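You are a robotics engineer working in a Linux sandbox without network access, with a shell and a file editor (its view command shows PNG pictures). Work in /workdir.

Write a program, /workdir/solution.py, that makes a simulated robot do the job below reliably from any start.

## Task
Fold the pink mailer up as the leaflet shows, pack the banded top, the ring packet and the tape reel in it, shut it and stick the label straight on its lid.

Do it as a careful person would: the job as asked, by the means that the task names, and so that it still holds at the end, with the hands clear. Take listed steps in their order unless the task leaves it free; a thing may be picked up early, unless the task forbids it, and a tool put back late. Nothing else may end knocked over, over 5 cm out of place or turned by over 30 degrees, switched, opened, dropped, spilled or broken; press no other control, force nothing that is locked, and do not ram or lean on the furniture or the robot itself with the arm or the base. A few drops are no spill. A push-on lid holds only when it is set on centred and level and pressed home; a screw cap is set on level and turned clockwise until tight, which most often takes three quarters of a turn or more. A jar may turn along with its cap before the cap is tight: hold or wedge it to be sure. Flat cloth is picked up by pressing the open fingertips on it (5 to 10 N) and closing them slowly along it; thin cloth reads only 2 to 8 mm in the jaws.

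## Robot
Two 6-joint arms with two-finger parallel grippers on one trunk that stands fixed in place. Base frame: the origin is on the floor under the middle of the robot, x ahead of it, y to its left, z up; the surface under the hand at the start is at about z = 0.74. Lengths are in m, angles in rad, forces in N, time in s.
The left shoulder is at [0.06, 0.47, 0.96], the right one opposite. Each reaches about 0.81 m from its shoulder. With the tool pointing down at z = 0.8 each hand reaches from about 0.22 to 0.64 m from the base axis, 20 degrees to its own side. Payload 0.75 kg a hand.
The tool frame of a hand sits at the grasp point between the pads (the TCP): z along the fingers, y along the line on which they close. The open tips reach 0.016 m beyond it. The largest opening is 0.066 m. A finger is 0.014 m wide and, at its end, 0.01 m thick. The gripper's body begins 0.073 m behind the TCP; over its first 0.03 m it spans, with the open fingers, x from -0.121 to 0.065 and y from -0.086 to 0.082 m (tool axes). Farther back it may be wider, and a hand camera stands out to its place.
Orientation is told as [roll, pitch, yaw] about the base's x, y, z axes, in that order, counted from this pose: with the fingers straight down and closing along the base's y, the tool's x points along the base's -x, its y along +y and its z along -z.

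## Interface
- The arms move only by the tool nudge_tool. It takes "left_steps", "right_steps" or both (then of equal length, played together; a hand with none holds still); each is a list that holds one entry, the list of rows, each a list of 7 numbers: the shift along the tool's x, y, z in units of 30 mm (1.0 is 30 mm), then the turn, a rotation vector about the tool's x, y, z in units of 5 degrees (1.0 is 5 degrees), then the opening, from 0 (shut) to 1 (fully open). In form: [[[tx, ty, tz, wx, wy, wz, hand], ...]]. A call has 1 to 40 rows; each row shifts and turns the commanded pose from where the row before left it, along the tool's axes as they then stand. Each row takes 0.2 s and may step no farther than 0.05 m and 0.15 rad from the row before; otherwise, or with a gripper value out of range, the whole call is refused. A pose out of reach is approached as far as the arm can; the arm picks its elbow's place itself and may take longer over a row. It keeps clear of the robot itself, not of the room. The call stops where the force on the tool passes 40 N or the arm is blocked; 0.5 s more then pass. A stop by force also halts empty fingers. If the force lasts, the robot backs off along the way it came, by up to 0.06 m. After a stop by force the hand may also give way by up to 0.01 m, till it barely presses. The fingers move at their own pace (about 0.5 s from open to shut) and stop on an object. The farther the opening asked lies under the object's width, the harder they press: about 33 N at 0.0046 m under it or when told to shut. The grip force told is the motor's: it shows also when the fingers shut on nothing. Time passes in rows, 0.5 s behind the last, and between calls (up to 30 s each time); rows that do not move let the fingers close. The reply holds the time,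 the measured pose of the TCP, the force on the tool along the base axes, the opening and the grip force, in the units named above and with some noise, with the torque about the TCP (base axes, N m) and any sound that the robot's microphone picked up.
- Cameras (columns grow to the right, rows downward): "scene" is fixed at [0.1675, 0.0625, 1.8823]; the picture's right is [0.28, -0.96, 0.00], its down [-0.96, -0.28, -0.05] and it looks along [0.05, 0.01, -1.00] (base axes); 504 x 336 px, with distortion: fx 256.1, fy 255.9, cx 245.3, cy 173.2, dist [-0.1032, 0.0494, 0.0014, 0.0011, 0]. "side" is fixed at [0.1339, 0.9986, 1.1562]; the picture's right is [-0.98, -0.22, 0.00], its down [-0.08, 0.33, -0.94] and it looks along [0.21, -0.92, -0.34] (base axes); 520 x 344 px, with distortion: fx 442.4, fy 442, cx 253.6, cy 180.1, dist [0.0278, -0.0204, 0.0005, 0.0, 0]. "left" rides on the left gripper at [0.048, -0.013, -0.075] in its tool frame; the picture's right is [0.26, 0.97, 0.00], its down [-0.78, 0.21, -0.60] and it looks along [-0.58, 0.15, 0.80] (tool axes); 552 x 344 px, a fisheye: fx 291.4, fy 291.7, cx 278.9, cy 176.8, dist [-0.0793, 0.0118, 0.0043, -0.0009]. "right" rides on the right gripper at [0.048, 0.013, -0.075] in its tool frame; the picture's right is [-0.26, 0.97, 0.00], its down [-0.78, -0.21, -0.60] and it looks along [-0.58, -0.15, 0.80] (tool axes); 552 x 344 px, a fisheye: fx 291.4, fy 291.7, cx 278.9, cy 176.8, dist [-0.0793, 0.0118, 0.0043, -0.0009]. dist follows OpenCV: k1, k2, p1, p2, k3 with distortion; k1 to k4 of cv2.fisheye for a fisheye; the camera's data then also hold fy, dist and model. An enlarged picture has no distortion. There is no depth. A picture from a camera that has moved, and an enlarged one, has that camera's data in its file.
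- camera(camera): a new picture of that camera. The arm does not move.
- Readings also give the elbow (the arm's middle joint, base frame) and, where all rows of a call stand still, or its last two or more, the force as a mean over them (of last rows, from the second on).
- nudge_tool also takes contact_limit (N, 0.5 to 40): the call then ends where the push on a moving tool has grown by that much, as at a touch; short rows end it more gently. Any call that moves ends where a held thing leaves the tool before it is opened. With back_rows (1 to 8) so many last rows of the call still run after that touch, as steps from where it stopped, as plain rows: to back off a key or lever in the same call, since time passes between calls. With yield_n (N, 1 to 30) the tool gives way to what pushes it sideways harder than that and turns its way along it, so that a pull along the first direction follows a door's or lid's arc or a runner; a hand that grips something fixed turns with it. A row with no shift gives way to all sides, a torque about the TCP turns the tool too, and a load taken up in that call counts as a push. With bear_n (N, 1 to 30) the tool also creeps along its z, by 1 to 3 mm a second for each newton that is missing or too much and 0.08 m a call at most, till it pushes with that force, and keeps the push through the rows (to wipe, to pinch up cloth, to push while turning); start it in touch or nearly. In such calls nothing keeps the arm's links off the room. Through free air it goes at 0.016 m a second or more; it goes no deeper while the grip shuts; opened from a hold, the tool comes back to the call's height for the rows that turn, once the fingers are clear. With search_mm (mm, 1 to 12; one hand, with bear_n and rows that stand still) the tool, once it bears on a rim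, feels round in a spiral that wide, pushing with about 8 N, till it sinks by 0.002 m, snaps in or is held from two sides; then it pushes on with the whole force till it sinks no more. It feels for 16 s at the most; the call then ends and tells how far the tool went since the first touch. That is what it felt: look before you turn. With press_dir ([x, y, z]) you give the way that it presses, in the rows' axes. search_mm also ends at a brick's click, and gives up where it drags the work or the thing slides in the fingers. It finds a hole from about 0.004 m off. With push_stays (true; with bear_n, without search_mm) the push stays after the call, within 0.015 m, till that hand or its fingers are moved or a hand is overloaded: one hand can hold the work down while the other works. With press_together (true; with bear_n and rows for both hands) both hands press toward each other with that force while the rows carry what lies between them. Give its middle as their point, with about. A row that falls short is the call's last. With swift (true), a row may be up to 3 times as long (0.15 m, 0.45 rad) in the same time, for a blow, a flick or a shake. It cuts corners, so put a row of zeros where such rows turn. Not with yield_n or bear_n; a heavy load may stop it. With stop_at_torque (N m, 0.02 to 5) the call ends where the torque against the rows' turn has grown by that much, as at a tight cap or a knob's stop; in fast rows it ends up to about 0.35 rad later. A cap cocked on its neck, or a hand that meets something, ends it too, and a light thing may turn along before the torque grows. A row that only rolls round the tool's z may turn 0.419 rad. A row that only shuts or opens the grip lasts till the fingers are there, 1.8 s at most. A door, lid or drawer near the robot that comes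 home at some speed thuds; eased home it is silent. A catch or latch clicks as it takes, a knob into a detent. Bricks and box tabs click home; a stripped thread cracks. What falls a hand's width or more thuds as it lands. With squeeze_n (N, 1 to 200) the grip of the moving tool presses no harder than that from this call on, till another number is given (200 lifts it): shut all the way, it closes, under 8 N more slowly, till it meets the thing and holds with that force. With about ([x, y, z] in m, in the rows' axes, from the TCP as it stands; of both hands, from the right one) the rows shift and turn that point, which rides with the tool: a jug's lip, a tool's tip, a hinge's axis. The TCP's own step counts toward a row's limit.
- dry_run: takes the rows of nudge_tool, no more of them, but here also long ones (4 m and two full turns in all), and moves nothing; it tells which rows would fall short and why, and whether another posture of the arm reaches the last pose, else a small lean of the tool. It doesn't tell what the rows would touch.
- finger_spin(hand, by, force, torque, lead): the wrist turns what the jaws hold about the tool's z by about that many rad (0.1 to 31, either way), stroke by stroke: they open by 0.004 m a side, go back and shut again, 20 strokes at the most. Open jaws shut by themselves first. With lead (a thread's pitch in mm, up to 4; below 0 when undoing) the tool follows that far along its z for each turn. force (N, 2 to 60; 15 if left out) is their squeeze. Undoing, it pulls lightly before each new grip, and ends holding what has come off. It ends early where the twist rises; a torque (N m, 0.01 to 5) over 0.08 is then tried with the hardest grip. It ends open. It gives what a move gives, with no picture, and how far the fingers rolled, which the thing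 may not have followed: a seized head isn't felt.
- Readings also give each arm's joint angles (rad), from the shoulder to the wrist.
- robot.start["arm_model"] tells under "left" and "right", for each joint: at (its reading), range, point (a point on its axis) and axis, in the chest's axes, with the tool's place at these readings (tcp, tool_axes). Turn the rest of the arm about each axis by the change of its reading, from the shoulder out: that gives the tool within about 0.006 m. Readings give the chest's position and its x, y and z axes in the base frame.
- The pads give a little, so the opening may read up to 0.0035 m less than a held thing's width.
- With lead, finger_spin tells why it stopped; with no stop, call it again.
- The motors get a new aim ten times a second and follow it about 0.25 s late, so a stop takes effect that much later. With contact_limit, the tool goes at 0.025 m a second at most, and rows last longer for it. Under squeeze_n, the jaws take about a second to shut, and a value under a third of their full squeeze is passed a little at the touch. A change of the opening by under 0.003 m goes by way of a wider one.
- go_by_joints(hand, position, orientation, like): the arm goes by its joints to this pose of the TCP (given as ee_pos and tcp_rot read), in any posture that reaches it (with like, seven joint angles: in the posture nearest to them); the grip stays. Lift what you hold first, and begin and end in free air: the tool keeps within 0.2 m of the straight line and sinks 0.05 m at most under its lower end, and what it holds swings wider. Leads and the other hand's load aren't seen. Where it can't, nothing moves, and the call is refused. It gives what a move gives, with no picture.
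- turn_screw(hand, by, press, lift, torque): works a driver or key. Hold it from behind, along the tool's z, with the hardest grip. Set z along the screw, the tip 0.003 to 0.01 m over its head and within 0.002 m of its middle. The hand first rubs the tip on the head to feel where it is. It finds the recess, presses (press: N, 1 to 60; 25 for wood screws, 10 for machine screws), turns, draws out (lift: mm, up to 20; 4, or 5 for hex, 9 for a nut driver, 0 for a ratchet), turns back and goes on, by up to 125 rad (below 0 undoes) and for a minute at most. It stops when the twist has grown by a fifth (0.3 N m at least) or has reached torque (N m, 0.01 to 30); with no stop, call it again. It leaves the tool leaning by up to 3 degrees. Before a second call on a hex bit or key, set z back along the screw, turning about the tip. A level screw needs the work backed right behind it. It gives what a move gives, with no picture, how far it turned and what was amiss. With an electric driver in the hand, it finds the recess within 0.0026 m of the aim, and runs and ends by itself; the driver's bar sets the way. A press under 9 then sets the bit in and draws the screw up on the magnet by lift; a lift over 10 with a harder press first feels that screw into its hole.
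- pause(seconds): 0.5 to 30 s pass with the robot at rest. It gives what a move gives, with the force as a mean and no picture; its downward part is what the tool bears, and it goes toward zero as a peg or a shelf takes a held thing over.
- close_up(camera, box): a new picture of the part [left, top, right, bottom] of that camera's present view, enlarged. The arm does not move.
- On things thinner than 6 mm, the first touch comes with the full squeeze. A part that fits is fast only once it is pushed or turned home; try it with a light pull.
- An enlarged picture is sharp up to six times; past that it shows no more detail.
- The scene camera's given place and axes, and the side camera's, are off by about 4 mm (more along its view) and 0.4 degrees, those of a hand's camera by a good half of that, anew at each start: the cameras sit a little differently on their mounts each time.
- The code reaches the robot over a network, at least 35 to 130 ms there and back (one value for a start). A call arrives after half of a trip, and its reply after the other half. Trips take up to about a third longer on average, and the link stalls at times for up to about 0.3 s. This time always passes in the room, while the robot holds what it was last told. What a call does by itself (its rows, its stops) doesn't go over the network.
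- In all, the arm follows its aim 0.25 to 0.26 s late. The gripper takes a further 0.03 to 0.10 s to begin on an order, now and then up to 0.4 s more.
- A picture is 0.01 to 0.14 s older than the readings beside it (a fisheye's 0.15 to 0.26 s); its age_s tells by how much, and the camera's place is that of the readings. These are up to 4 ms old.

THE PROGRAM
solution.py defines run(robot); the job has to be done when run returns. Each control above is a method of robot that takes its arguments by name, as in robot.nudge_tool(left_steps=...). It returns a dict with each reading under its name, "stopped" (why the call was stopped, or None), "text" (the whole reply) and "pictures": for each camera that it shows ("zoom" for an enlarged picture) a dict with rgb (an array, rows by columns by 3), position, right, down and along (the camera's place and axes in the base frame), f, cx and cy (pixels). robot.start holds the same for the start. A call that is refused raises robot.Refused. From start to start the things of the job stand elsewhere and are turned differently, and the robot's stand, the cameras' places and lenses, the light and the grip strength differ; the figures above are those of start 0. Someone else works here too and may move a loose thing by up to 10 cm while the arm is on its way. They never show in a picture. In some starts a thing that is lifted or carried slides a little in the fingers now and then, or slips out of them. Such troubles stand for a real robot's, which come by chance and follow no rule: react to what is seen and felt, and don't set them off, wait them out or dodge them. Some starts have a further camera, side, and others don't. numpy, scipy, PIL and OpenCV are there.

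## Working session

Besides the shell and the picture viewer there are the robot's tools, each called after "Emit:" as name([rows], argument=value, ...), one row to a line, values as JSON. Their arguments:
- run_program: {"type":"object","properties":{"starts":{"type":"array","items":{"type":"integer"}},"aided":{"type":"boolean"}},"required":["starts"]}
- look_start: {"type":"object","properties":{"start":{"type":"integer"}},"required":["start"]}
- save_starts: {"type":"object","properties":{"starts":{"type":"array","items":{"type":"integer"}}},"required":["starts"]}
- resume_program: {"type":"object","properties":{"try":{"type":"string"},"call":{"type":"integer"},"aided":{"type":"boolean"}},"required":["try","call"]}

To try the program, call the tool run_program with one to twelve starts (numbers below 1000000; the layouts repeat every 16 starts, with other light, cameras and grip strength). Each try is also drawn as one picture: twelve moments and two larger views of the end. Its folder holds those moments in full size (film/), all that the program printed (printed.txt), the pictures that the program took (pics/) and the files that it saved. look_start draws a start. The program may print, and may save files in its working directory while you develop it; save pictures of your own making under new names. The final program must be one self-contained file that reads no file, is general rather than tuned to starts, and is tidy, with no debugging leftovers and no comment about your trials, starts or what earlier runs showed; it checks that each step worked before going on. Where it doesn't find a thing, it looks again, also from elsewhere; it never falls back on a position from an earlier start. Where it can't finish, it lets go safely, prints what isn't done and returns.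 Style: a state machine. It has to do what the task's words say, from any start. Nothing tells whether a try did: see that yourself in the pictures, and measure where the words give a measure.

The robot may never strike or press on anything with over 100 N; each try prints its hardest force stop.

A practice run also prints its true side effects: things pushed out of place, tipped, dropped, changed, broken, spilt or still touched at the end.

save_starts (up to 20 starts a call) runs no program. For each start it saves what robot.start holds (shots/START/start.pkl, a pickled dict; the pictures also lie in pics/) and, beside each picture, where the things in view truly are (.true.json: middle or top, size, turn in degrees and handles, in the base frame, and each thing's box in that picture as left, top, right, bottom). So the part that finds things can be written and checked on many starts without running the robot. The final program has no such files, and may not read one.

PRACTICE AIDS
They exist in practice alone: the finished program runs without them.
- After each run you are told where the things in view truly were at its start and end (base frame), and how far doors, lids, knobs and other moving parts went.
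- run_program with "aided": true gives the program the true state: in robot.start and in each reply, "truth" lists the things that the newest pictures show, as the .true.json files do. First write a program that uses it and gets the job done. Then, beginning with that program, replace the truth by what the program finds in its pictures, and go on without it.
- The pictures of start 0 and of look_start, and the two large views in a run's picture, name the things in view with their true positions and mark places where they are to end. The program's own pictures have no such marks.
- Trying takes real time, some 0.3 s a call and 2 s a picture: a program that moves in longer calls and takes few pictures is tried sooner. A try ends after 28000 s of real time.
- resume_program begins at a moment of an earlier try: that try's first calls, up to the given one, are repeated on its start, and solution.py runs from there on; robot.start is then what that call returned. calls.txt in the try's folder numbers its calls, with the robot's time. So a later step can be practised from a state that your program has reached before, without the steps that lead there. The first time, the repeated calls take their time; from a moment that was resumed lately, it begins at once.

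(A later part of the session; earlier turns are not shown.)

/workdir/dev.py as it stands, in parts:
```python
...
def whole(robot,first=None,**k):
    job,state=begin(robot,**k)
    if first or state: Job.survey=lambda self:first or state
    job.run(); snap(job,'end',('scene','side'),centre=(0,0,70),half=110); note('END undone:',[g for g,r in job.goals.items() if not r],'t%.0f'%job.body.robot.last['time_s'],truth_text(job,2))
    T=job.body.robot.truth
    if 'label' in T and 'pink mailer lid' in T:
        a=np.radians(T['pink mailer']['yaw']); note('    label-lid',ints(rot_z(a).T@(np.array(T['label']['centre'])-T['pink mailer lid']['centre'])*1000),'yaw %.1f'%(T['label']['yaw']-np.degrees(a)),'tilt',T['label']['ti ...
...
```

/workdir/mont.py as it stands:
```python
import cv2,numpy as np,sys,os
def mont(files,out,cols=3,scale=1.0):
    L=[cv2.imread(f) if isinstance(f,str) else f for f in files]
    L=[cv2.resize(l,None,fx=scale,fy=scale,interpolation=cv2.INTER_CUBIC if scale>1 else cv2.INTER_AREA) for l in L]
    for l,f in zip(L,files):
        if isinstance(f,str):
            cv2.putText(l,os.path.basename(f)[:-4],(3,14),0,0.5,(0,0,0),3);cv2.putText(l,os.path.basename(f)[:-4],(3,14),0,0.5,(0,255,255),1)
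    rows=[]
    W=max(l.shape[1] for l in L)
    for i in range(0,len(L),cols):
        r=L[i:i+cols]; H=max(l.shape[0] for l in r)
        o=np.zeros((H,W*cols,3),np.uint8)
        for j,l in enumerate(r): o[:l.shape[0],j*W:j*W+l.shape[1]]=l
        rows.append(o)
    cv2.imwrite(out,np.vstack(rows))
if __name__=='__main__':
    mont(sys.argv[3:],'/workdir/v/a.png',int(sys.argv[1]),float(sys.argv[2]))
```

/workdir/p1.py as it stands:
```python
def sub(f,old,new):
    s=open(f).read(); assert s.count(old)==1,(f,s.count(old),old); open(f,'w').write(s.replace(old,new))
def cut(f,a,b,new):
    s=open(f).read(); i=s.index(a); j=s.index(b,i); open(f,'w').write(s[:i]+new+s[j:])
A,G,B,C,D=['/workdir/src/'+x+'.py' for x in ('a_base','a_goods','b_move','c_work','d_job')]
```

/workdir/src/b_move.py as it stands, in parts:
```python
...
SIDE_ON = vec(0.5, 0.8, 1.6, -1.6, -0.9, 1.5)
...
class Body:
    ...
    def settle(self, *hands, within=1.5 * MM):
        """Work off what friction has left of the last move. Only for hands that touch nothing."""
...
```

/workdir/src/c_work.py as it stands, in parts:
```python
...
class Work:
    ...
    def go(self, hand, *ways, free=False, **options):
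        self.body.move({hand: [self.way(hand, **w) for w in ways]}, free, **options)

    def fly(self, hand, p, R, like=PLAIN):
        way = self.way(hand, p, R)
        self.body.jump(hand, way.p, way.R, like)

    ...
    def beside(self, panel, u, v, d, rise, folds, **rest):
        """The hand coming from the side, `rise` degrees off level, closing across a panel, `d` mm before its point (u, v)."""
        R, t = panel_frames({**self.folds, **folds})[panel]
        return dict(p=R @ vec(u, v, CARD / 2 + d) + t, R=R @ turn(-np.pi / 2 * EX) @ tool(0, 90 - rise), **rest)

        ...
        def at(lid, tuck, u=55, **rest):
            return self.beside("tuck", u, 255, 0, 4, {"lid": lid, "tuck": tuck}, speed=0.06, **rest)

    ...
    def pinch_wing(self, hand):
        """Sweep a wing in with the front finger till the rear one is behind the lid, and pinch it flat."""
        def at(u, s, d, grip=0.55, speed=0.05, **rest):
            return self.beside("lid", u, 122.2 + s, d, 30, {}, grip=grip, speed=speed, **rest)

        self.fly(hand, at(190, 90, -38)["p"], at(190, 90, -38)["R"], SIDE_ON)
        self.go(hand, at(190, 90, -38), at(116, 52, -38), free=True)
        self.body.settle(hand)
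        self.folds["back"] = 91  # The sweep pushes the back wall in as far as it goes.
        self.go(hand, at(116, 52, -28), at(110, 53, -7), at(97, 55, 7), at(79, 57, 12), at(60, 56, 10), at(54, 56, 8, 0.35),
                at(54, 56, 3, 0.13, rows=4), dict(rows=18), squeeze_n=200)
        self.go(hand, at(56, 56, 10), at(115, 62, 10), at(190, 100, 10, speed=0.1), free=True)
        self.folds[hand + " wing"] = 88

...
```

```bash
cd /workdir && ls -d runs/*start68; for d in runs/*start68; do head -30 $d/notes.txt | cut -c1-200; ls $d/pics | grep png | head -30 | tr '\n' ' '; done; sed -n 200,300p src/a_base.py
```

```text
runs/101_start68
== [0] t0 survey
  [44] TROUBLE Trouble("the hands' cameras did not see the blank") survey:55
       |  | box(7,-4,1) y0.2 t0
== [47] t64 survey
  [89] TROUBLE Trouble("the hands' cameras did not see the blank") survey:55
       |  | box(7,-4,1) y0.2 t0
== [91] t126 survey
  [133] TROUBLE Trouble("the hands' cameras did not see the blank") survey:55
       |  | box(7,-4,1) y0.2 t0
== [135] t187 survey
  [177] TROUBLE Trouble("the hands' cameras did not see the blank") survey:55
       |  | box(7,-4,1) y0.2 t0
END undone: ['fold the mailer up', 'pack the banded top', 'pack the ring packet', 'pack the tape reel', 'shut the lid', 'stick the label on'] t248  | box(7,-4,1) y0.2 t0
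    label-lid (330,1,74) yaw 23.0 tilt 0 [0.814, 0.816]
000_left.png 000_right.png 000_scene.png 000_side.png 016_scene.png 017_zoom.png 020_left.png 023_left.png 025_left.png 028_left.png 030_left.png 032_left.png 037_right.png 040_right.png 043_right.png 045_right.png 048_right.png 050_right.png 053_scene.png 054_zoom.png 055_zoom.png 056_side.png 057_zoom.png 070_scene.png 071_zoom.png 074_left.png 077_left.png 079_left.png 082_left.png 084_left.png         """After a stop the arm is left where it stands, pushing on nothing."""
        self.command, self.aim = self.reading - self.trail(self.q, 0), self.q
        self.force, self.lean, self.bias = np.zeros(3), np.zeros(6), np.zeros(6)

    def row_to(self, q, grip, force):
        """The row that brings the joints to q and pushes with `force`, with sag and friction allowed for."""
        step = q - self.aim
        self.lean = np.clip(self.lean + step / 0.002, -1, 1)
        self.travel = np.where(self.travel * step < 0, 0, self.travel) + step
        p, _, points, axes = self.chain(q)
        push = (np.cross(p - points, force) * axes).sum(1) / self.STIFFNESS
        command = q - self.offset - self.trail(q, self.lean) - self.bias + push
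        p0, R0 = self.chain(self.command, self.TO_TCP)[:2]
        p1, R1 = self.chain(command, self.TO_TCP)[:2]
        self.aim, self.command, self.grip, self.force = q, command, grip, force
        return [*(R0.T @ (p1 - p0) / 0.03), *(np.degrees(turn_of(R0.T @ R1)) / 5), float(grip)]


# ---------------------------------------------------------------- pictures

class View:
    """A picture with the place of its camera."""

    def __init__(self, picture):
        self.data = {k: v for k, v in picture.items() if k != "rgb"}
        self.rgb = picture["rgb"]
        u, _, vt = np.linalg.svd(np.array([picture["right"], picture["down"], picture["along"]]).T)
        self.R, self.t = u @ vt, np.array(picture["position"])
        self.told = self.R, self.t
        smooth = cv2.GaussianBlur(self.rgb.astype(np.float32), (0, 0), 0.7)
        self.light = smooth.mean(2)
        self.pink = (smooth[..., 0] - smooth[..., 1]) / (self.light + 20)
        self.dark = 0.47 * np.percentile(self.light, 88)
        bright = self.light > self.dark
        excess = self.pink - np.percentile(self.pink[self.light > 1.6 * self.dark], 20)
        pink = excess > np.interp(self.light / self.dark, [0.9, 1.2, 1.7], [0.25, 0.16, 0.085])
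        self.evidence = np.where(pink, 1.0, -1.0 * bright).astype(np.float32)
        self.blocked = np.zeros_like(self.evidence)

    def project(self, P, R=None, t=None):
        X = (np.asarray(P) - (self.t if t is None else t)) @ (self.R if R is None else R)
        d, k = self.data, self.data.get("dist")
        if d.get("model") == "fisheye":
            r = np.hypot(X[..., 0], X[..., 1]) + 1e-12
            a = np.minimum(np.arctan2(r, X[..., 2]), 1.4)
            s = a * (1 + k[0] * a ** 2 + k[1] * a ** 4 + k[2] * a ** 6 + k[3] * a ** 8) / r
            x, y = X[..., 0] * s, X[..., 1] * s
        else:
            z = np.maximum(X[..., 2], 1e-3)
            x, y = X[..., 0] / z, X[..., 1] / z
            if d.get("model") == "radial":
                r2 = x * x + y * y
                s = 1 + k[0] * r2 + k[1] * r2 ** 2 + k[4] * r2 ** 3
                x, y = (x * s + 2 * k[2] * x * y + k[3] * (r2 + 2 * x * x),
                        y * s + k[2] * (r2 + 2 * y * y) + 2 * k[3] * x * y)
        return np.stack([d["f"] * x + d["cx"], d.get("fy", d["f"]) * y + d["cy"]], -1)

    def hide(self, hulls):
        """Disregard what is not pink within the outlines of these sets of points."""
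        mask = np.zeros(self.light.shape, np.uint8)
        for points in hulls:
            cv2.fillConvexPoly(mask, cv2.convexHull(np.clip(self.project(points), -9000, 9000).astype(np.int32)), 1)
        hidden = (mask > 0) & (self.evidence < 1)
        self.evidence[hidden], self.blocked = 0, hidden.astype(np.float32)

    def inside(self, q, margin=2):
        h, w = self.light.shape
        return (q[..., 0] > margin) & (q[..., 0] < w - 1 - margin) & (q[..., 1] > margin) & (q[..., 1] < h - 1 - margin)

    @staticmethod
    def sample(image, q):
        return map_coordinates(image, [q[..., 1], q[..., 0]], order=1, mode="nearest")

    def pink_edges(self, q, normal, reach):
        """For each pixel q: how far along its normal the pink ends, and whether it does."""
        s, k = np.arange(-reach - 2.5, reach + 2.51, 0.5), 5
        xy = q[:, None] + normal[:, None] * s[None, :, None]
        pink, light = self.sample(self.pink, xy), self.sample(self.light, xy)
        ends = np.maximum(*(self.sample(self.evidence, xy + gap * normal[:, None]) for gap in (2, 5))) < 0.5
        beyond = (light > 0.9 * self.dark) & (self.sample(self.blocked, xy) < 0.5) & ends
        drop = (pink[:, :-2 * k] - pink[:, 2 * k:]) * beyond[:, 2 * k:] * (light[:, :-2 * k] > 0.75 * self.dark)
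        first, rows = np.argmax(drop - 0.0005 * np.abs(s[k:-k]), 1), np.arange(len(q))
        step = (pink * (light + 20))[rows[:, None], first[:, None] + np.arange(2 * k + 1)]
        share = np.clip((step - step[:, -1:]) / (step[:, :1] - step[:, -1:] + 1e-6), 0, 1).sum(1)
        return s[first] + 0.5 * (share - 0.5), self.inside(xy).all(1) & (drop[rows, first] > 0.075)

    def match_outline(self, P, N, reach):
        """Which points P of a flat outline with normals N show as an edge, with the edge's pixels and normals."""
        q = self.project(P)
        along = self.project(P + np.cross(N, EZ) * MM) - q
        normal = unit(np.stack([along[:, 1], -along[:, 0]], 1))
        normal *= np.sign((normal * (self.project(P + N * MM) - q)).sum(1))[:, None]
        shift, seen = self.pink_edges(q, normal, reach)
        seen &= (P - self.t) @ self.R[:, 2] > 0.03
        return seen, (q + normal * shift[:, None])[seen], normal[seen]


# ---------------------------------------------------------------- the flat blank
# The mailer's frame: u to its right, v to its back, w up, in mm from the middle of the floor's underside.

CARD = 2.7
```

```bash
cd /workdir && P=runs/101_start68/pics; python3 mont.py 3 0.9 $P/020_left.png $P/025_left.png $P/017_zoom.png $P/037_right.png $P/040_right.png $P/043_right.png $P/045_right.png $P/048_right.png $P/050_right.png; cat $P/037_right.json | head -c 900
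```

```text
{"position": [0.2179, -0.1426, 0.963], "right": [0.2171, 0.9461, 0.2402], "down": [0.5664, -0.3226, 0.7584], "along": [0.795, -0.0286, -0.6059], "f": 291.4, "cx": 278.9, "cy": 176.8, "fy": 291.7, "dist": [-0.0793, 0.0118, 0.0043, -0.0009], "model": "fisheye", "age_s": 0.23}
```

View /workdir/v/a.png

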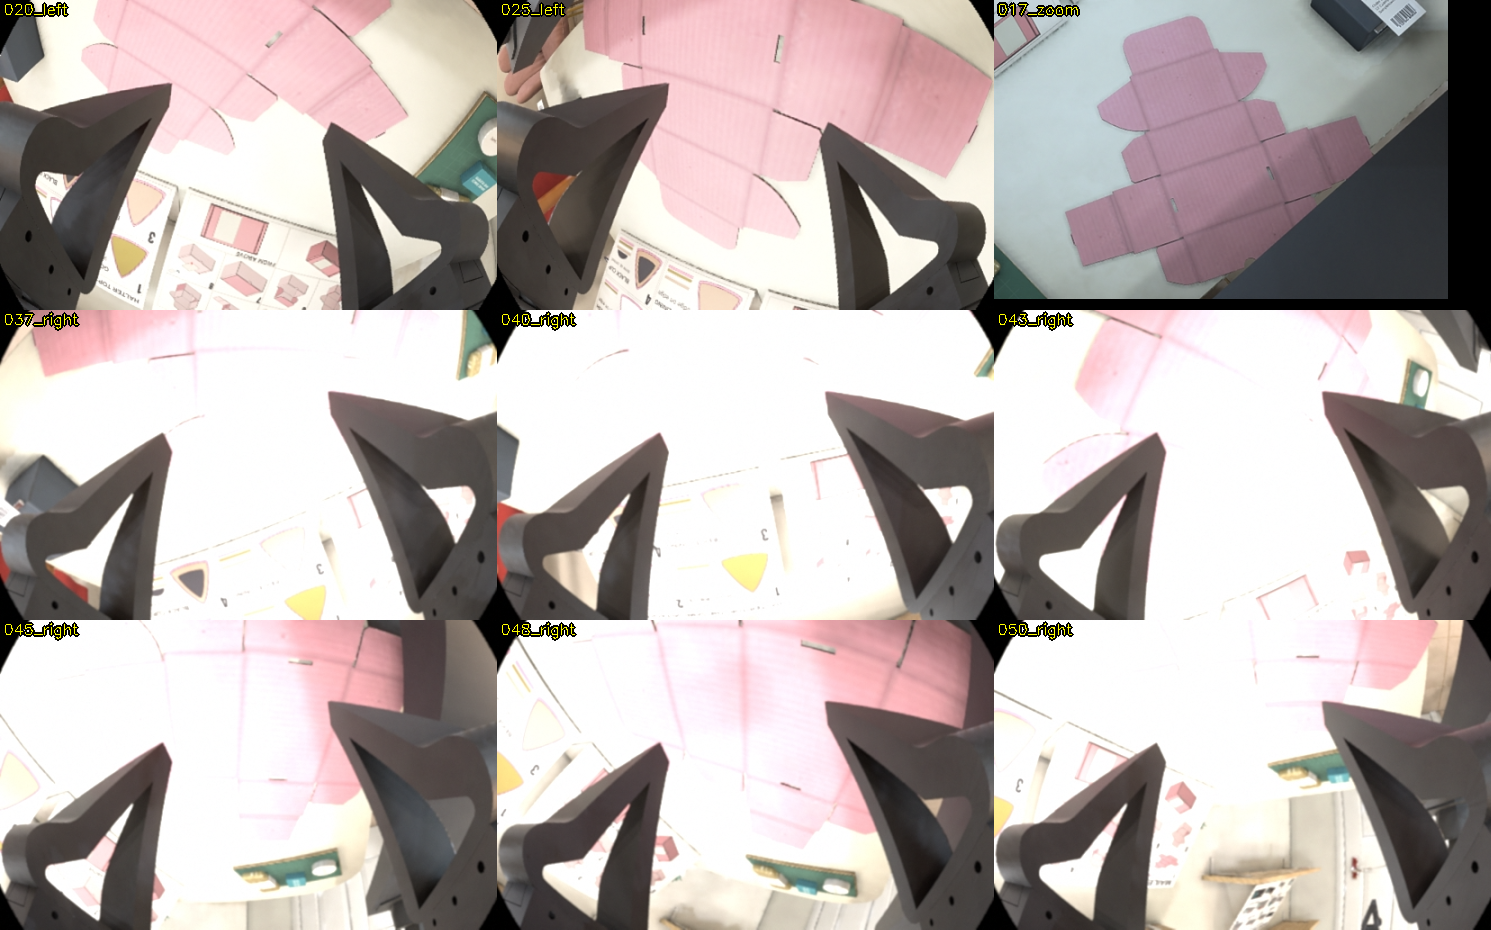

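```bash
cd /workdir && mkdir -p old114 && cp src/*.py old114/ && python3 - <<'EOF'
from p1 import *
sub(C,'''        def at(u, s, d, grip=0.55, speed=0.05, **rest):
            return self.beside("lid", u, 122.2 + s, d, 30, {}, grip=grip, speed=speed, **rest)

        self.fly(hand, at(190, 90, -38)["p"], at(190, 90, -38)["R"], SIDE_ON)
        self.go(hand, at(190, 90, -38), at(116, 52, -38), free=True)
        self.body.settle(hand)
        self.folds["back"] = 91  # The sweep pushes the back wall in as far as it goes.
        self.go(hand, at(116, 52, -28), at(110, 53, -7), at(97, 55, 7), at(79, 57, 12), at(60, 56, 10), at(54, 56, 8, 0.35),
                at(54, 56, 3, 0.13, rows=4), dict(rows=18), squeeze_n=200)
        self.go(hand, at(56, 56, 10), at(115, 62, 10), at(190, 100, 10, speed=0.1), free=True)
''','''        def at(u, s, front, grip=0.85, speed=0.05, **rest):
            return self.beside("lid", u, 122.2 + s, front - 33 * grip, 30, {}, grip=grip, speed=speed, **rest)

        self.fly(hand, at(190, 90, -10)["p"], at(190, 90, -10)["R"], SIDE_ON)
        self.go(hand, at(190, 90, -20), at(116, 52, -20), free=True)
        self.body.settle(hand)
        self.folds["back"] = 91  # The sweep pushes the back wall in as far as it goes.
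        self.go(hand, at(116, 52, -10), at(110, 53, 11), at(97, 55, 27), at(79, 57, 33), at(60, 56, 32), at(52, 56, 28, 0.55),
                at(53, 56, 19.5, 0.35), at(54, 56, 7.3, 0.13, rows=4), dict(rows=18), squeeze_n=200)
        self.go(hand, at(56, 56, 28, 0.55), at(115, 62, 28, 0.55), at(190, 100, 28, 0.55, speed=0.1), free=True)
''')
EOF
diff old114/c_work.py src/c_work.py | head -40; time python3 rehearse.py 2>&1 | tail -60
```

```text
617,618c617,618
<         def at(u, s, d, grip=0.55, speed=0.05, **rest):
<             return self.beside("lid", u, 122.2 + s, d, 30, {}, grip=grip, speed=speed, **rest)
---
>         def at(u, s, front, grip=0.85, speed=0.05, **rest):
>             return self.beside("lid", u, 122.2 + s, front - 33 * grip, 30, {}, grip=grip, speed=speed, **rest)
620,621c620,621
<         self.fly(hand, at(190, 90, -38)["p"], at(190, 90, -38)["R"], SIDE_ON)
<         self.go(hand, at(190, 90, -38), at(116, 52, -38), free=True)
---
>         self.fly(hand, at(190, 90, -10)["p"], at(190, 90, -10)["R"], SIDE_ON)
>         self.go(hand, at(190, 90, -20), at(116, 52, -20), free=True)
624,626c624,626
<         self.go(hand, at(116, 52, -28), at(110, 53, -7), at(97, 55, 7), at(79, 57, 12), at(60, 56, 10), at(54, 56, 8, 0.35),
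<                 at(54, 56, 3, 0.13, rows=4), dict(rows=18), squeeze_n=200)
<         self.go(hand, at(56, 56, 10), at(115, 62, 10), at(190, 100, 10, speed=0.1), free=True)
---
>         self.go(hand, at(116, 52, -10), at(110, 53, 11), at(97, 55, 27), at(79, 57, 33), at(60, 56, 32), at(52, 56, 28, 0.55),
>                 at(53, 56, 19.5, 0.35), at(54, 56, 7.3, 0.13, rows=4), dict(rows=18), squeeze_n=200)
>         self.go(hand, at(56, 56, 28, 0.55), at(115, 62, 28, 0.55), at(190, 100, 28, 0.55, speed=0.1), free=True)
ok 0.18 -0.05 -0.33
ok 0.25 -0.05 -0.33
    enter_fork<tip_blank right [ 0.58  1.16  0.87 -1.88 -0.87  2.78] reach 0.572
ok 0.25 0.07 -0.215
ok 0.18 0.07 -0.215
ok 0.2 0.0 -0.378
real	0m25.928s
user	0m25.729s
sys	0m0.271s
```

```bash
cd /workdir && cat > solution.py <<'EOF'
import sys; sys.path.insert(0,'/workdir')
from dev import whole
def run(robot): whole(robot)
EOF
```

```text
(no output)
```

Emit:
run_program(starts=[139,144,145,146,147,148,149,150,151,152,153,154], aided=true)

```text
start 139: the program ran to its end; ended at 1086 s after 526 calls; force stops 0; side effects: none; picture: runs/115_start139/film.png
truly, at the start (base frame, m): pink mailer middle [0.348, -0.078, 0.741], turned -119.0 degrees; banded top middle [0.537, 0.413, 0.754], turned -3.0 degrees; pink mailer inside top [0.352, -0.08, 0.743], turned -119.0 degrees; ring packet middle [0.422, 0.336, 0.757], turned -95.0 degrees; tape reel middle [0.354, 0.288, 0.757], turned -87.0 degrees; label middle [0.325, -0.364, 0.815], turned -91.0 degrees; pink mailer front wall middle [0.274, -0.037, 0.741], turned to -0.0 degrees (shut 90.0, open 0.0); pink mailer right front ear middle [0.225, -0.126, 0.741], turned to -0.0 degrees (shut 90.0, open 0.0); pink mailer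 right outer wall middle [0.29, -0.183, 0.741], turned to -0.0 degrees (shut 90.0, open 0.0); pink mailer right wall top middle [0.271, -0.218, 0.741], turned to 0.0 degrees (shut 90.0, open 0.0); pink mailer left front ear middle [0.324, 0.051, 0.741], turned to -0.0 degrees (shut 90.0, open 0.0); pink mailer right back ear middle [0.372, -0.208, 0.741], turned to 0.0 degrees (shut 90.0, open 0.0); pink mailer back wall middle [0.423, -0.12, 0.741], turned to -0.0 degrees (shut 90.0, open 0.0); pink mailer right inner wall middle [0.252, -0.252, 0.741], turned to 0.0 degrees (shut 90.0, open 0.0); pink mailer left inner wall middle [0.445, 0.096, 0.741], turned to 0.0 degrees (shut 90.0, open 0.0); pink mailer left wall top middle [0.426, 0.062, 0.741], turned to 0.0 degrees (shut 90.0, open 0.0)
truly, at the end (base frame, m): pink mailer middle [0.347, 0.021, 0.741], turned -99.0 degrees; label middle [0.344, -0.002, 0.814], turned -99.0 degrees; pink mailer left wall top middle [0.36, 0.101, 0.814], turned to 94.4 degrees (shut 90.0, open 0.0); pink mailer left lid wing middle [0.362, 0.091, 0.786], turned to 91.3 degrees (shut 90.0, open 0.0); pink mailer left outer wall middle [0.361, 0.104, 0.778], turned to 89.6 degrees (shut 90.0, open 0.0); pink mailer left inner wall middle [0.36, 0.097, 0.778], turned to 85.0 degrees (shut 90.0, open 0.0); pink mailer left front ear middle [0.333, 0.105, 0.777], turned to 89.4 degrees (shut 90.0, open 0.0); pink mailer lid middle [0.348, 0.021, 0.812], turned to 91.8 degrees (shut 90.0, open 0.0); small green board middle [0.428, 0.316, 0.744], turned -87.0 degrees; label feeder middle [0.365, -0.365, 0.777], turned -91.0 degrees; pink mailer back wall middle [0.395, 0.014, 0.778], turned to 90.9 degrees (shut 90.0, open 0.0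); pink mailer front wall middle [0.299, 0.029, 0.778], turned to 89.2 degrees (shut 90.0, open 0.0); pink mailer tuck flap middle [0.302, 0.029, 0.777], turned to 87.8 degrees (shut 90.0, open 0.0); pink mailer right wall top middle [0.335, -0.058, 0.815], turned to 88.1 degrees (shut 90.0, open 0.0); pink mailer right lid wing middle [0.339, -0.049, 0.786], turned to 91.7 degrees (shut 90.0, open 0.0); pink mailer right inner wall middle [0.335, -0.054, 0.779], turned to 91.4 degrees (shut 90.0, open 0.0)
truly, parts that move: pink mailer front wall turns from 90 (shut) to 0 (open) degrees: -0 at the start, -0 to 140.9 on the way, 89.2 at the end; pink mailer right front ear turns from 90 (shut) to 0 (open) degrees: -0 at the start, -8.9 to 158.5 on the way, 89.8 at the end; pink mailer right outer wall turns from 90 (shut) to 0 (open) degrees: -0 at the start, -2 to 90.3 on the way, 89.6 at the end; pink mailer right wall top turns from 90 (shut) to 0 (open) degrees: 0 at the start, 0 to 92.2 on the way, 88.1 at the end; pink mailer left front ear turns from 90 (shut) to 0 (open) degrees: -0 at the start, -8.9 to 160.9 on the way, 89.4 at the end; pink mailer right back ear turns from 90 (shut) to 0 (open) degrees: 0 at the start, -13.8 to 150.6 on the way, 89.4 at the end; pink mailer back wall turns from 90 (shut) to 0 (open) degrees: -0 at the start, -0.7 to 92.8 on the way, 90.9 at the end; pink mailer right inner wall turns from 90 (shut) to 0 (open) degrees: 0 at the start, -0.1 to 108.7 on the way, 91.4 at the end
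/workdir/src/a_base.py:472: RuntimeWarning: invalid value encountered in sqrt
  doubt = np.sqrt(np.diag(np.linalg.inv(fit.jac.T @ fit.jac + np.diag(0.01 / prior ** 2))))
The mailer is packed, shut and labelled.

start 144: the program ran to its end; ended at 1117 s after 558 calls; force stops 0; side effects: none; picture: runs/115_start144/film.png
truly, at the start (base frame, m): pink mailer middle [0.26, 0.005, 0.741], turned -114.0 degrees; banded top middle [0.398, 0.374, 0.757], turned -94.0 degrees; pink mailer inside top [0.264, 0.003, 0.743], turned -114.0 degrees; ring packet middle [0.309, 0.486, 0.748], turned 176.0 degrees; tape reel middle [0.251, 0.37, 0.757], turned -98.0 degrees; label middle [0.276, -0.337, 0.815], turned -91.0 degrees; small green board middle [0.329, 0.384, 0.744], turned -98.0 degrees; pink mailer back wall middle [0.339, -0.03, 0.741], turned to -0.0 degrees (shut 90.0, open 0.0); pink mailer right back ear middle [0.296, -0.122, 0.741], turned to 0.0 degrees (shut 90.0, open 0.0); pink mailer right outer wall middle [0.211, -0.105, 0.741], turned to -0.0 degrees (shut 90.0, open 0.0); pink mailer left back ear middle [0.379, 0.063, 0.741], turned to 0.0 degrees (shut 90.0, open 0.0); pink mailer front wall middle [0.183, 0.04, 0.741], turned to -0.0 degrees (shut 90.0, open 0.0); pink mailer lid middle [0.415, -0.064, 0.741], turned to -0.0 degrees (shut 90.0, open 0.0); pink mailer left outer wall middle [0.309, 0.115, 0.741], turned to -0.0 degrees (shut 90.0, open 0.0); pink mailer right wall top middle [0.195, -0.141, 0.741], turned to 0.0 degrees (shut 90.0, open 0.0); pink mailer right lid wing middle [0.374, -0.154, 0.741], turned to 0.0 degrees (shut 90.0, open 0.0)
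truly, at the end (base frame, m): pink mailer middle [0.353, 0.035, 0.741], turned -99.0 degrees; banded top middle [0.357, 0.036, 0.751], turned -98.0 degrees; ring packet middle [0.36, 0.033, 0.768], turned -9.0 degrees; tape reel middle [0.357, 0.036, 0.784], turned -123.0 degrees; label middle [0.352, 0.011, 0.814], turned -98.0 degrees; pink mailer left wall top middle [0.366, 0.114, 0.814], turned to 92.6 degrees (shut 90.0, open 0.0); pink mailer left lid wing middle [0.367, 0.105, 0.786], turned to 91.6 degrees (shut 90.0, open 0.0); pink mailer left outer wall middle [0.366, 0.117, 0.778], turned to 89.6 degrees (shut 90.0, open 0.0); pink mailer left inner wall middle [0.365, 0.11, 0.779], turned to 86.9 degrees (shut 90.0, open 0.0); pink mailer left front ear middle [0.338, 0.118, 0.777], turned to 89.5 degrees (shut 90.0, open 0.0); pink mailer left back ear middle [0.392, 0.11, 0.776], turned to 89.4 degrees (shut 90.0, open 0.0); pink mailer lid middle [0.354, 0.035, 0.812], turned to 91.7 degrees (shut 90.0, open 0.0); label feeder middle [0.316, -0.338, 0.777], turned -91.0 degrees; pink mailer front wall middle [0.304, 0.042, 0.778], turned to 89.2 degrees (shut 90.0, open 0.0); pink mailer tuck flap middle [0.307, 0.042, 0.777], turned to 87.9 degrees (shut 90.0, open 0.0); pink mailer back wall middle [0.401, 0.027, 0.778], turned to 91.0 degrees (shut 90.0, open 0.0)
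truly, parts that move: pink mailer back wall turns from 90 (shut) to 0 (open) degrees: -0 at the start, -0.7 to 94 on the way, 91 at the end; pink mailer right back ear turns from 90 (shut) to 0 (open) degrees: 0 at the start, -14.4 to 149.3 on the way, 89.4 at the end; pink mailer right outer wall turns from 90 (shut) to 0 (open) degrees: -0 at the start, -2.2 to 90.3 on the way, 89.7 at the end; pink mailer left back ear turns from 90 (shut) to 0 (open) degrees: 0 at the start, -14.4 to 146 on the way, 89.4 at the end; pink mailer front wall turns from 90 (shut) to 0 (open) degrees: -0 at the start, -0 to 139.8 on the way, 89.2 at the end; pink mailer lid turns from 90 (shut) to 0 (open) degrees: -0 at the start, -0.6 to 91.8 on the way, 91.7 at the end; pink mailer left outer wall turns from 90 (shut) to 0 (open) degrees: -0 at the start, -1.3 to 90.5 on the way, 89.6 at the end; pink mailer right wall top turns from 90 (shut) to 0 (open) degrees: 0 at the start, -3.5 to 84.4 on the way, 83.5 at the end
The mailer is packed, shut and labelled.

start 145: the program ran to its end; ended at 1071 s after 519 calls; force stops 1, the hardest at 40 N; side effects: none; picture: runs/115_start145/film.png
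truly, at the start (base frame, m): pink mailer middle [0.307, 0.043, 0.741], turned -75.0 degrees; banded top middle [0.45, 0.558, 0.748], turned 163.0 degrees; pink mailer inside top [0.311, 0.044, 0.743], turned -75.0 degrees; ring packet middle [0.35, 0.44, 0.757], turned -98.0 degrees; tape reel middle [0.263, 0.293, 0.75], turned 0.0 degrees; label middle [0.329, -0.308, 0.815], turned -92.0 degrees; pink mailer front wall middle [0.225, 0.022, 0.741], turned to -0.0 degrees (shut 90.0, open 0.0); pink mailer left front ear middle [0.2, 0.12, 0.741], turned to -0.0 degrees (shut 90.0, open 0.0); pink mailer left outer wall middle [0.277, 0.159, 0.742], turned to 0.0 degrees (shut 90.0, open 0.0); pink mailer back wall middle [0.39, 0.065, 0.741], turned to -0.0 degrees (shut 90.0, open 0.0); pink mailer right front ear middle [0.252, -0.076, 0.741], turned to -0.0 degrees (shut 90.0, open 0.0); pink mailer right outer wall middle [0.337, -0.073, 0.741], turned to -0.0 degrees (shut 90.0, open 0.0); pink mailer left back ear middle [0.362, 0.163, 0.741], turned to 0.0 degrees (shut 90.0, open 0.0); pink mailer left wall top middle [0.266, 0.198, 0.742], turned to -0.0 degrees (shut 90.0, open 0.0); pink mailer right back ear middle [0.414, -0.034, 0.741], turned to 0.0 degrees (shut 90.0, open 0.0); pink mailer right wall top middle [0.348, -0.111, 0.741], turned to 0.0 degrees (shut 90.0, open 0.0)
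truly, at the end (base frame, m): pink mailer middle [0.347, 0.025, 0.741], turned -95.0 degrees; label middle [0.347, 0.002, 0.814], turned -95.0 degrees; pink mailer left wall top middle [0.355, 0.105, 0.814], turned to 91.2 degrees (shut 90.0, open 0.0); pink mailer left lid wing middle [0.357, 0.096, 0.786], turned to 91.7 degrees (shut 90.0, open 0.0); pink mailer left outer wall middle [0.355, 0.109, 0.778], turned to 89.6 degrees (shut 90.0, open 0.0); pink mailer left inner wall middle [0.354, 0.101, 0.779], turned to 88.2 degrees (shut 90.0, open 0.0); pink mailer left front ear middle [0.323, 0.108, 0.779], turned to 89.4 degrees (shut 90.0, open 0.0); pink mailer lid middle [0.347, 0.025, 0.812], turned to 91.7 degrees (shut 90.0, open 0.0); pink mailer tuck flap middle [0.301, 0.03, 0.777], turned to 87.7 degrees (shut 90.0, open 0.0); pink mailer back wall middle [0.395, 0.021, 0.778], turned to 91.0 degrees (shut 90.0, open 0.0); pink mailer front wall middle [0.294, 0.03, 0.777], turned to 83.1 degrees (shut 90.0, open 0.0); label feeder middle [0.37, -0.309, 0.777], turned -92.0 degrees; small green board middle [0.355, 0.42, 0.744], turned -90.0 degrees; pink mailer right wall top middle [0.34, -0.054, 0.815], turned to 90.1 degrees (shut 90.0, open 0.0); pink mailer right lid wing middle [0.343, -0.047, 0.786], turned to 89.4 degrees (shut 90.0, open 0.0); pink mailer right inner wall middle [0.34, -0.051, 0.779], turned to 89.4 degrees (shut 90.0, open 0.0)
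truly, parts that move: pink mailer front wall turns from 90 (shut) to 0 (open) degrees: -0 at the start, -0 to 140.4 on the way, 83.1 at the end; pink mailer left front ear turns from 90 (shut) to 0 (open) degrees: -0 at the start, -7.8 to 156.4 on the way, 89.4 at the end; pink mailer left outer wall turns from 90 (shut) to 0 (open) degrees: 0 at the start, -0.1 to 90.5 on the way, 89.6 at the end; pink mailer back wall turns from 90 (shut) to 0 (open) degrees: -0 at the start, -0.6 to 91.1 on the way, 91 at the end; pink mailer right front ear turns from 90 (shut) to 0 (open) degrees: -0 at the start, -7.8 to 158.5 on the way, 89.5 at the end; pink mailer right outer wall turns from 90 (shut) to 0 (open) degrees: -0 at the start, -1.9 to 90.3 on the way, 89.6 at the end; pink mailer left back ear turns from 90 (shut) to 0 (open) degrees: 0 at the start, -13.8 to 144 on the way, 89.4 at the end; pink mailer left wall top turns from 90 (shut) to 0 (open) degrees: -0 at the start, -3.2 to 91.6 on the way, 91.2 at the end
The mailer is packed, shut and labelled.

start 146: the program ran to its end; ended at 1242 s after 576 calls; force stops 0; side effects: none; picture: runs/115_start146/film.png
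truly, at the start (base frame, m): pink mailer middle [0.247, -0.004, 0.741], turned -64.0 degrees; banded top middle [0.423, 0.333, 0.757], turned -91.0 degrees; pink mailer inside top [0.251, -0.002, 0.743], turned -64.0 degrees; ring packet middle [0.35, 0.359, 0.757], turned -103.0 degrees; tape reel middle [0.276, 0.321, 0.757], turned -95.0 degrees; label middle [0.274, -0.375, 0.815], turned -90.0 degrees; small green board middle [0.353, 0.339, 0.744], turned -95.0 degrees; pink mailer left lid wing middle [0.355, 0.158, 0.741], turned to 0.0 degrees (shut 90.0, open 0.0); pink mailer right outer wall middle [0.299, -0.112, 0.741], turned to -0.0 degrees (shut 90.0, open 0.0); pink mailer back wall middle [0.324, 0.033, 0.741], turned to -0.0 degrees (shut 90.0, open 0.0); pink mailer right back ear middle [0.367, -0.059, 0.741], turned to 0.0 degrees (shut 90.0, open 0.0); pink mailer front wall middle [0.17, -0.041, 0.741], turned to -0.0 degrees (shut 90.0, open 0.0); pink mailer left back ear middle [0.278, 0.124, 0.741], turned to 0.0 degrees (shut 90.0, open 0.0); pink mailer right wall top middle [0.316, -0.148, 0.741], turned to 0.0 degrees (shut 90.0, open 0.0); pink mailer right front ear middle [0.215, -0.132, 0.741], turned to -0.0 degrees (shut 90.0, open 0.0); pink mailer right inner wall middle [0.333, -0.183, 0.741], turned to 0.0 degrees (shut 90.0, open 0.0)
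truly, at the end (base frame, m): pink mailer middle [0.345, 0.023, 0.741], turned -95.0 degrees; banded top middle [0.352, 0.025, 0.751], turned -94.0 degrees; pink mailer inside top [0.349, 0.022, 0.743], turned -95.0 degrees; ring packet middle [0.348, 0.021, 0.768], turned 175.0 degrees; tape reel middle [0.349, 0.023, 0.784], turned -131.0 degrees; label middle [0.344, 0.0, 0.814], turned -94.0 degrees; pink mailer left wall top middle [0.352, 0.103, 0.814], turned to 94.3 degrees (shut 90.0, open 0.0); pink mailer left lid wing middle [0.354, 0.093, 0.786], turned to 92.5 degrees (shut 90.0, open 0.0); pink mailer left outer wall middle [0.352, 0.106, 0.778], turned to 89.6 degrees (shut 90.0, open 0.0); pink mailer left front ear middle [0.321, 0.105, 0.778], turned to 89.4 degrees (shut 90.0, open 0.0); pink mailer left inner wall middle [0.351, 0.099, 0.778], turned to 85.1 degrees (shut 90.0, open 0.0); pink mailer left back ear middle [0.378, 0.1, 0.776], turned to 89.4 degrees (shut 90.0, open 0.0); pink mailer lid middle [0.345, 0.023, 0.812], turned to 91.7 degrees (shut 90.0, open 0.0); label feeder middle [0.315, -0.375, 0.777], turned -90.0 degrees; small green board middle [0.353, 0.339, 0.744], turned -95.0 degrees; pink mailer tuck flap middle [0.298, 0.027, 0.777], turned to 87.8 degrees (shut 90.0, open 0.0)
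truly, parts that move: pink mailer left lid wing turns from 90 (shut) to 0 (open) degrees: 0 at the start, -14.8 to 164 on the way, 92.5 at the end; pink mailer right outer wall turns from 90 (shut) to 0 (open) degrees: -0 at the start, -0.9 to 90.3 on the way, 89.6 at the end; pink mailer back wall turns from 90 (shut) to 0 (open) degrees: -0 at the start, -0.7 to 92.8 on the way, 91 at the end; pink mailer right back ear turns from 90 (shut) to 0 (open) degrees: 0 at the start, -15.3 to 148.2 on the way, 89.4 at the end; pink mailer front wall turns from 90 (shut) to 0 (open) degrees: -0 at the start, -0 to 135.5 on the way, 84.4 at the end; pink mailer left back ear turns from 90 (shut) to 0 (open) degrees: 0 at the start, -15.3 to 142.4 on the way, 89.4 at the end; pink mailer right wall top turns from 90 (shut) to 0 (open) degrees: 0 at the start, -1.1 to 89.7 on the way, 86.8 at the end; pink mailer right front ear turns from 90 (shut) to 0 (open) degrees: -0 at the start, -1.3 to 159.2 on the way, 89.5 at the end
The mailer is packed, shut and labelled.

start 147: the program ran to its end; ended at 1064 s after 508 calls; force stops 0; side effects: none; picture: runs/115_start147/film.png
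truly, at the start (base frame, m): pink mailer middle [0.327, -0.014, 0.741], turned -125.0 degrees; banded top middle [0.421, 0.354, 0.757], turned -90.0 degrees; pink mailer inside top [0.33, -0.016, 0.743], turned -125.0 degrees; ring packet middle [0.439, 0.49, 0.748], turned -4.0 degrees; tape reel middle [0.275, 0.341, 0.757], turned -94.0 degrees; label middle [0.324, -0.325, 0.815], turned -90.0 degrees; pink mailer back wall middle [0.397, -0.063, 0.741], turned to -0.0 degrees (shut 90.0, open 0.0); pink mailer right back ear middle [0.337, -0.145, 0.741], turned to 0.0 degrees (shut 90.0, open 0.0); pink mailer right outer wall middle [0.258, -0.112, 0.741], turned to -0.0 degrees (shut 90.0, open 0.0); pink mailer front wall middle [0.257, 0.035, 0.741], turned to -0.0 degrees (shut 90.0, open 0.0); pink mailer left back ear middle [0.454, 0.021, 0.741], turned to 0.0 degrees (shut 90.0, open 0.0); pink mailer left outer wall middle [0.396, 0.084, 0.741], turned to -0.0 degrees (shut 90.0, open 0.0); pink mailer lid middle [0.466, -0.112, 0.741], turned to -0.0 degrees (shut 90.0, open 0.0); pink mailer right front ear middle [0.2, -0.048, 0.741], turned to -0.0 degrees (shut 90.0, open 0.0); small green board middle [0.352, 0.36, 0.744], turned -94.0 degrees; pink mailer right wall top middle [0.235, -0.144, 0.741], turned to 0.0 degrees (shut 90.0, open 0.0)
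truly, at the end (base frame, m): pink mailer middle [0.352, 0.027, 0.741], turned -93.0 degrees; label middle [0.351, 0.005, 0.814], turned -93.0 degrees; pink mailer left wall top middle [0.357, 0.107, 0.814], turned to 94.2 degrees (shut 90.0, open 0.0); pink mailer left lid wing middle [0.359, 0.098, 0.786], turned to 91.8 degrees (shut 90.0, open 0.0); pink mailer left outer wall middle [0.357, 0.11, 0.778], turned to 89.6 degrees (shut 90.0, open 0.0); pink mailer left front ear middle [0.326, 0.108, 0.778], turned to 89.4 degrees (shut 90.0, open 0.0); pink mailer left inner wall middle [0.357, 0.103, 0.778], turned to 85.2 degrees (shut 90.0, open 0.0); pink mailer lid middle [0.353, 0.027, 0.812], turned to 91.7 degrees (shut 90.0, open 0.0); small green board middle [0.352, 0.36, 0.744], turned -94.0 degrees; pink mailer tuck flap middle [0.306, 0.029, 0.777], turned to 87.8 degrees (shut 90.0, open 0.0); pink mailer back wall middle [0.401, 0.024, 0.778], turned to 91.0 degrees (shut 90.0, open 0.0); pink mailer front wall middle [0.3, 0.03, 0.777], turned to 84.4 degrees (shut 90.0, open 0.0); label feeder middle [0.365, -0.325, 0.777], turned -90.0 degrees; pink mailer right wall top middle [0.348, -0.053, 0.814], turned to 92.0 degrees (shut 90.0, open 0.0); pink mailer right lid wing middle [0.351, -0.045, 0.786], turned to 90.9 degrees (shut 90.0, open 0.0); pink mailer right inner wall middle [0.348, -0.05, 0.779], turned to 87.5 degrees (shut 90.0, open 0.0)
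truly, parts that move: pink mailer back wall turns from 90 (shut) to 0 (open) degrees: -0 at the start, -0.7 to 92.8 on the way, 91 at the end; pink mailer right back ear turns from 90 (shut) to 0 (open) degrees: 0 at the start, -14.4 to 150.3 on the way, 89.4 at the end; pink mailer right outer wall turns from 90 (shut) to 0 (open) degrees: -0 at the start, -0.8 to 90.3 on the way, 89.6 at the end; pink mailer front wall turns from 90 (shut) to 0 (open) degrees: -0 at the start, -0 to 139.5 on the way, 84.4 at the end; pink mailer left back ear turns from 90 (shut) to 0 (open) degrees: 0 at the start, -14.4 to 148.1 on the way, 89.4 at the end; pink mailer left outer wall turns from 90 (shut) to 0 (open) degrees: -0 at the start, -1.4 to 90.5 on the way, 89.6 at the end; pink mailer lid turns from 90 (shut) to 0 (open) degrees: -0 at the start, -0.8 to 91.8 on the way, 91.7 at the end; pink mailer right front ear turns from 90 (shut) to 0 (open) degrees: -0 at the start, -6.6 to 158.6 on the way, 89.7 at the end
The mailer is packed, shut and labelled.

start 148: the program ran to its end; ended at 1028 s after 497 calls; force stops 0; side effects: none; picture: runs/115_start148/film.png
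truly, at the start (base frame, m): pink mailer middle [0.295, -0.067, 0.741], turned -112.0 degrees; banded top middle [0.434, 0.316, 0.757], turned -83.0 degrees; pink mailer inside top [0.298, -0.068, 0.743], turned -112.0 degrees; ring packet middle [0.358, 0.332, 0.757], turned -95.0 degrees; tape reel middle [0.291, 0.283, 0.757], turned -87.0 degrees; label middle [0.328, -0.437, 0.815], turned -89.0 degrees; pink mailer back wall middle [0.374, -0.099, 0.741], turned to -0.0 degrees (shut 90.0, open 0.0); small green board middle [0.364, 0.312, 0.744], turned -87.0 degrees; pink mailer right back ear middle [0.334, -0.193, 0.741], turned to 0.0 degrees (shut 90.0, open 0.0); pink mailer right outer wall middle [0.249, -0.178, 0.741], turned to -0.0 degrees (shut 90.0, open 0.0); pink mailer lid middle [0.451, -0.131, 0.741], turned to -0.0 degrees (shut 90.0, open 0.0); pink mailer right lid wing middle [0.413, -0.222, 0.741], turned to 0.0 degrees (shut 90.0, open 0.0); pink mailer left back ear middle [0.411, -0.005, 0.741], turned to 0.0 degrees (shut 90.0, open 0.0); pink mailer right wall top middle [0.234, -0.215, 0.741], turned to 0.0 degrees (shut 90.0, open 0.0); pink mailer front wall middle [0.216, -0.035, 0.741], turned to -0.0 degrees (shut 90.0, open 0.0); pink mailer right front ear middle [0.178, -0.129, 0.741], turned to -0.0 degrees (shut 90.0, open 0.0)
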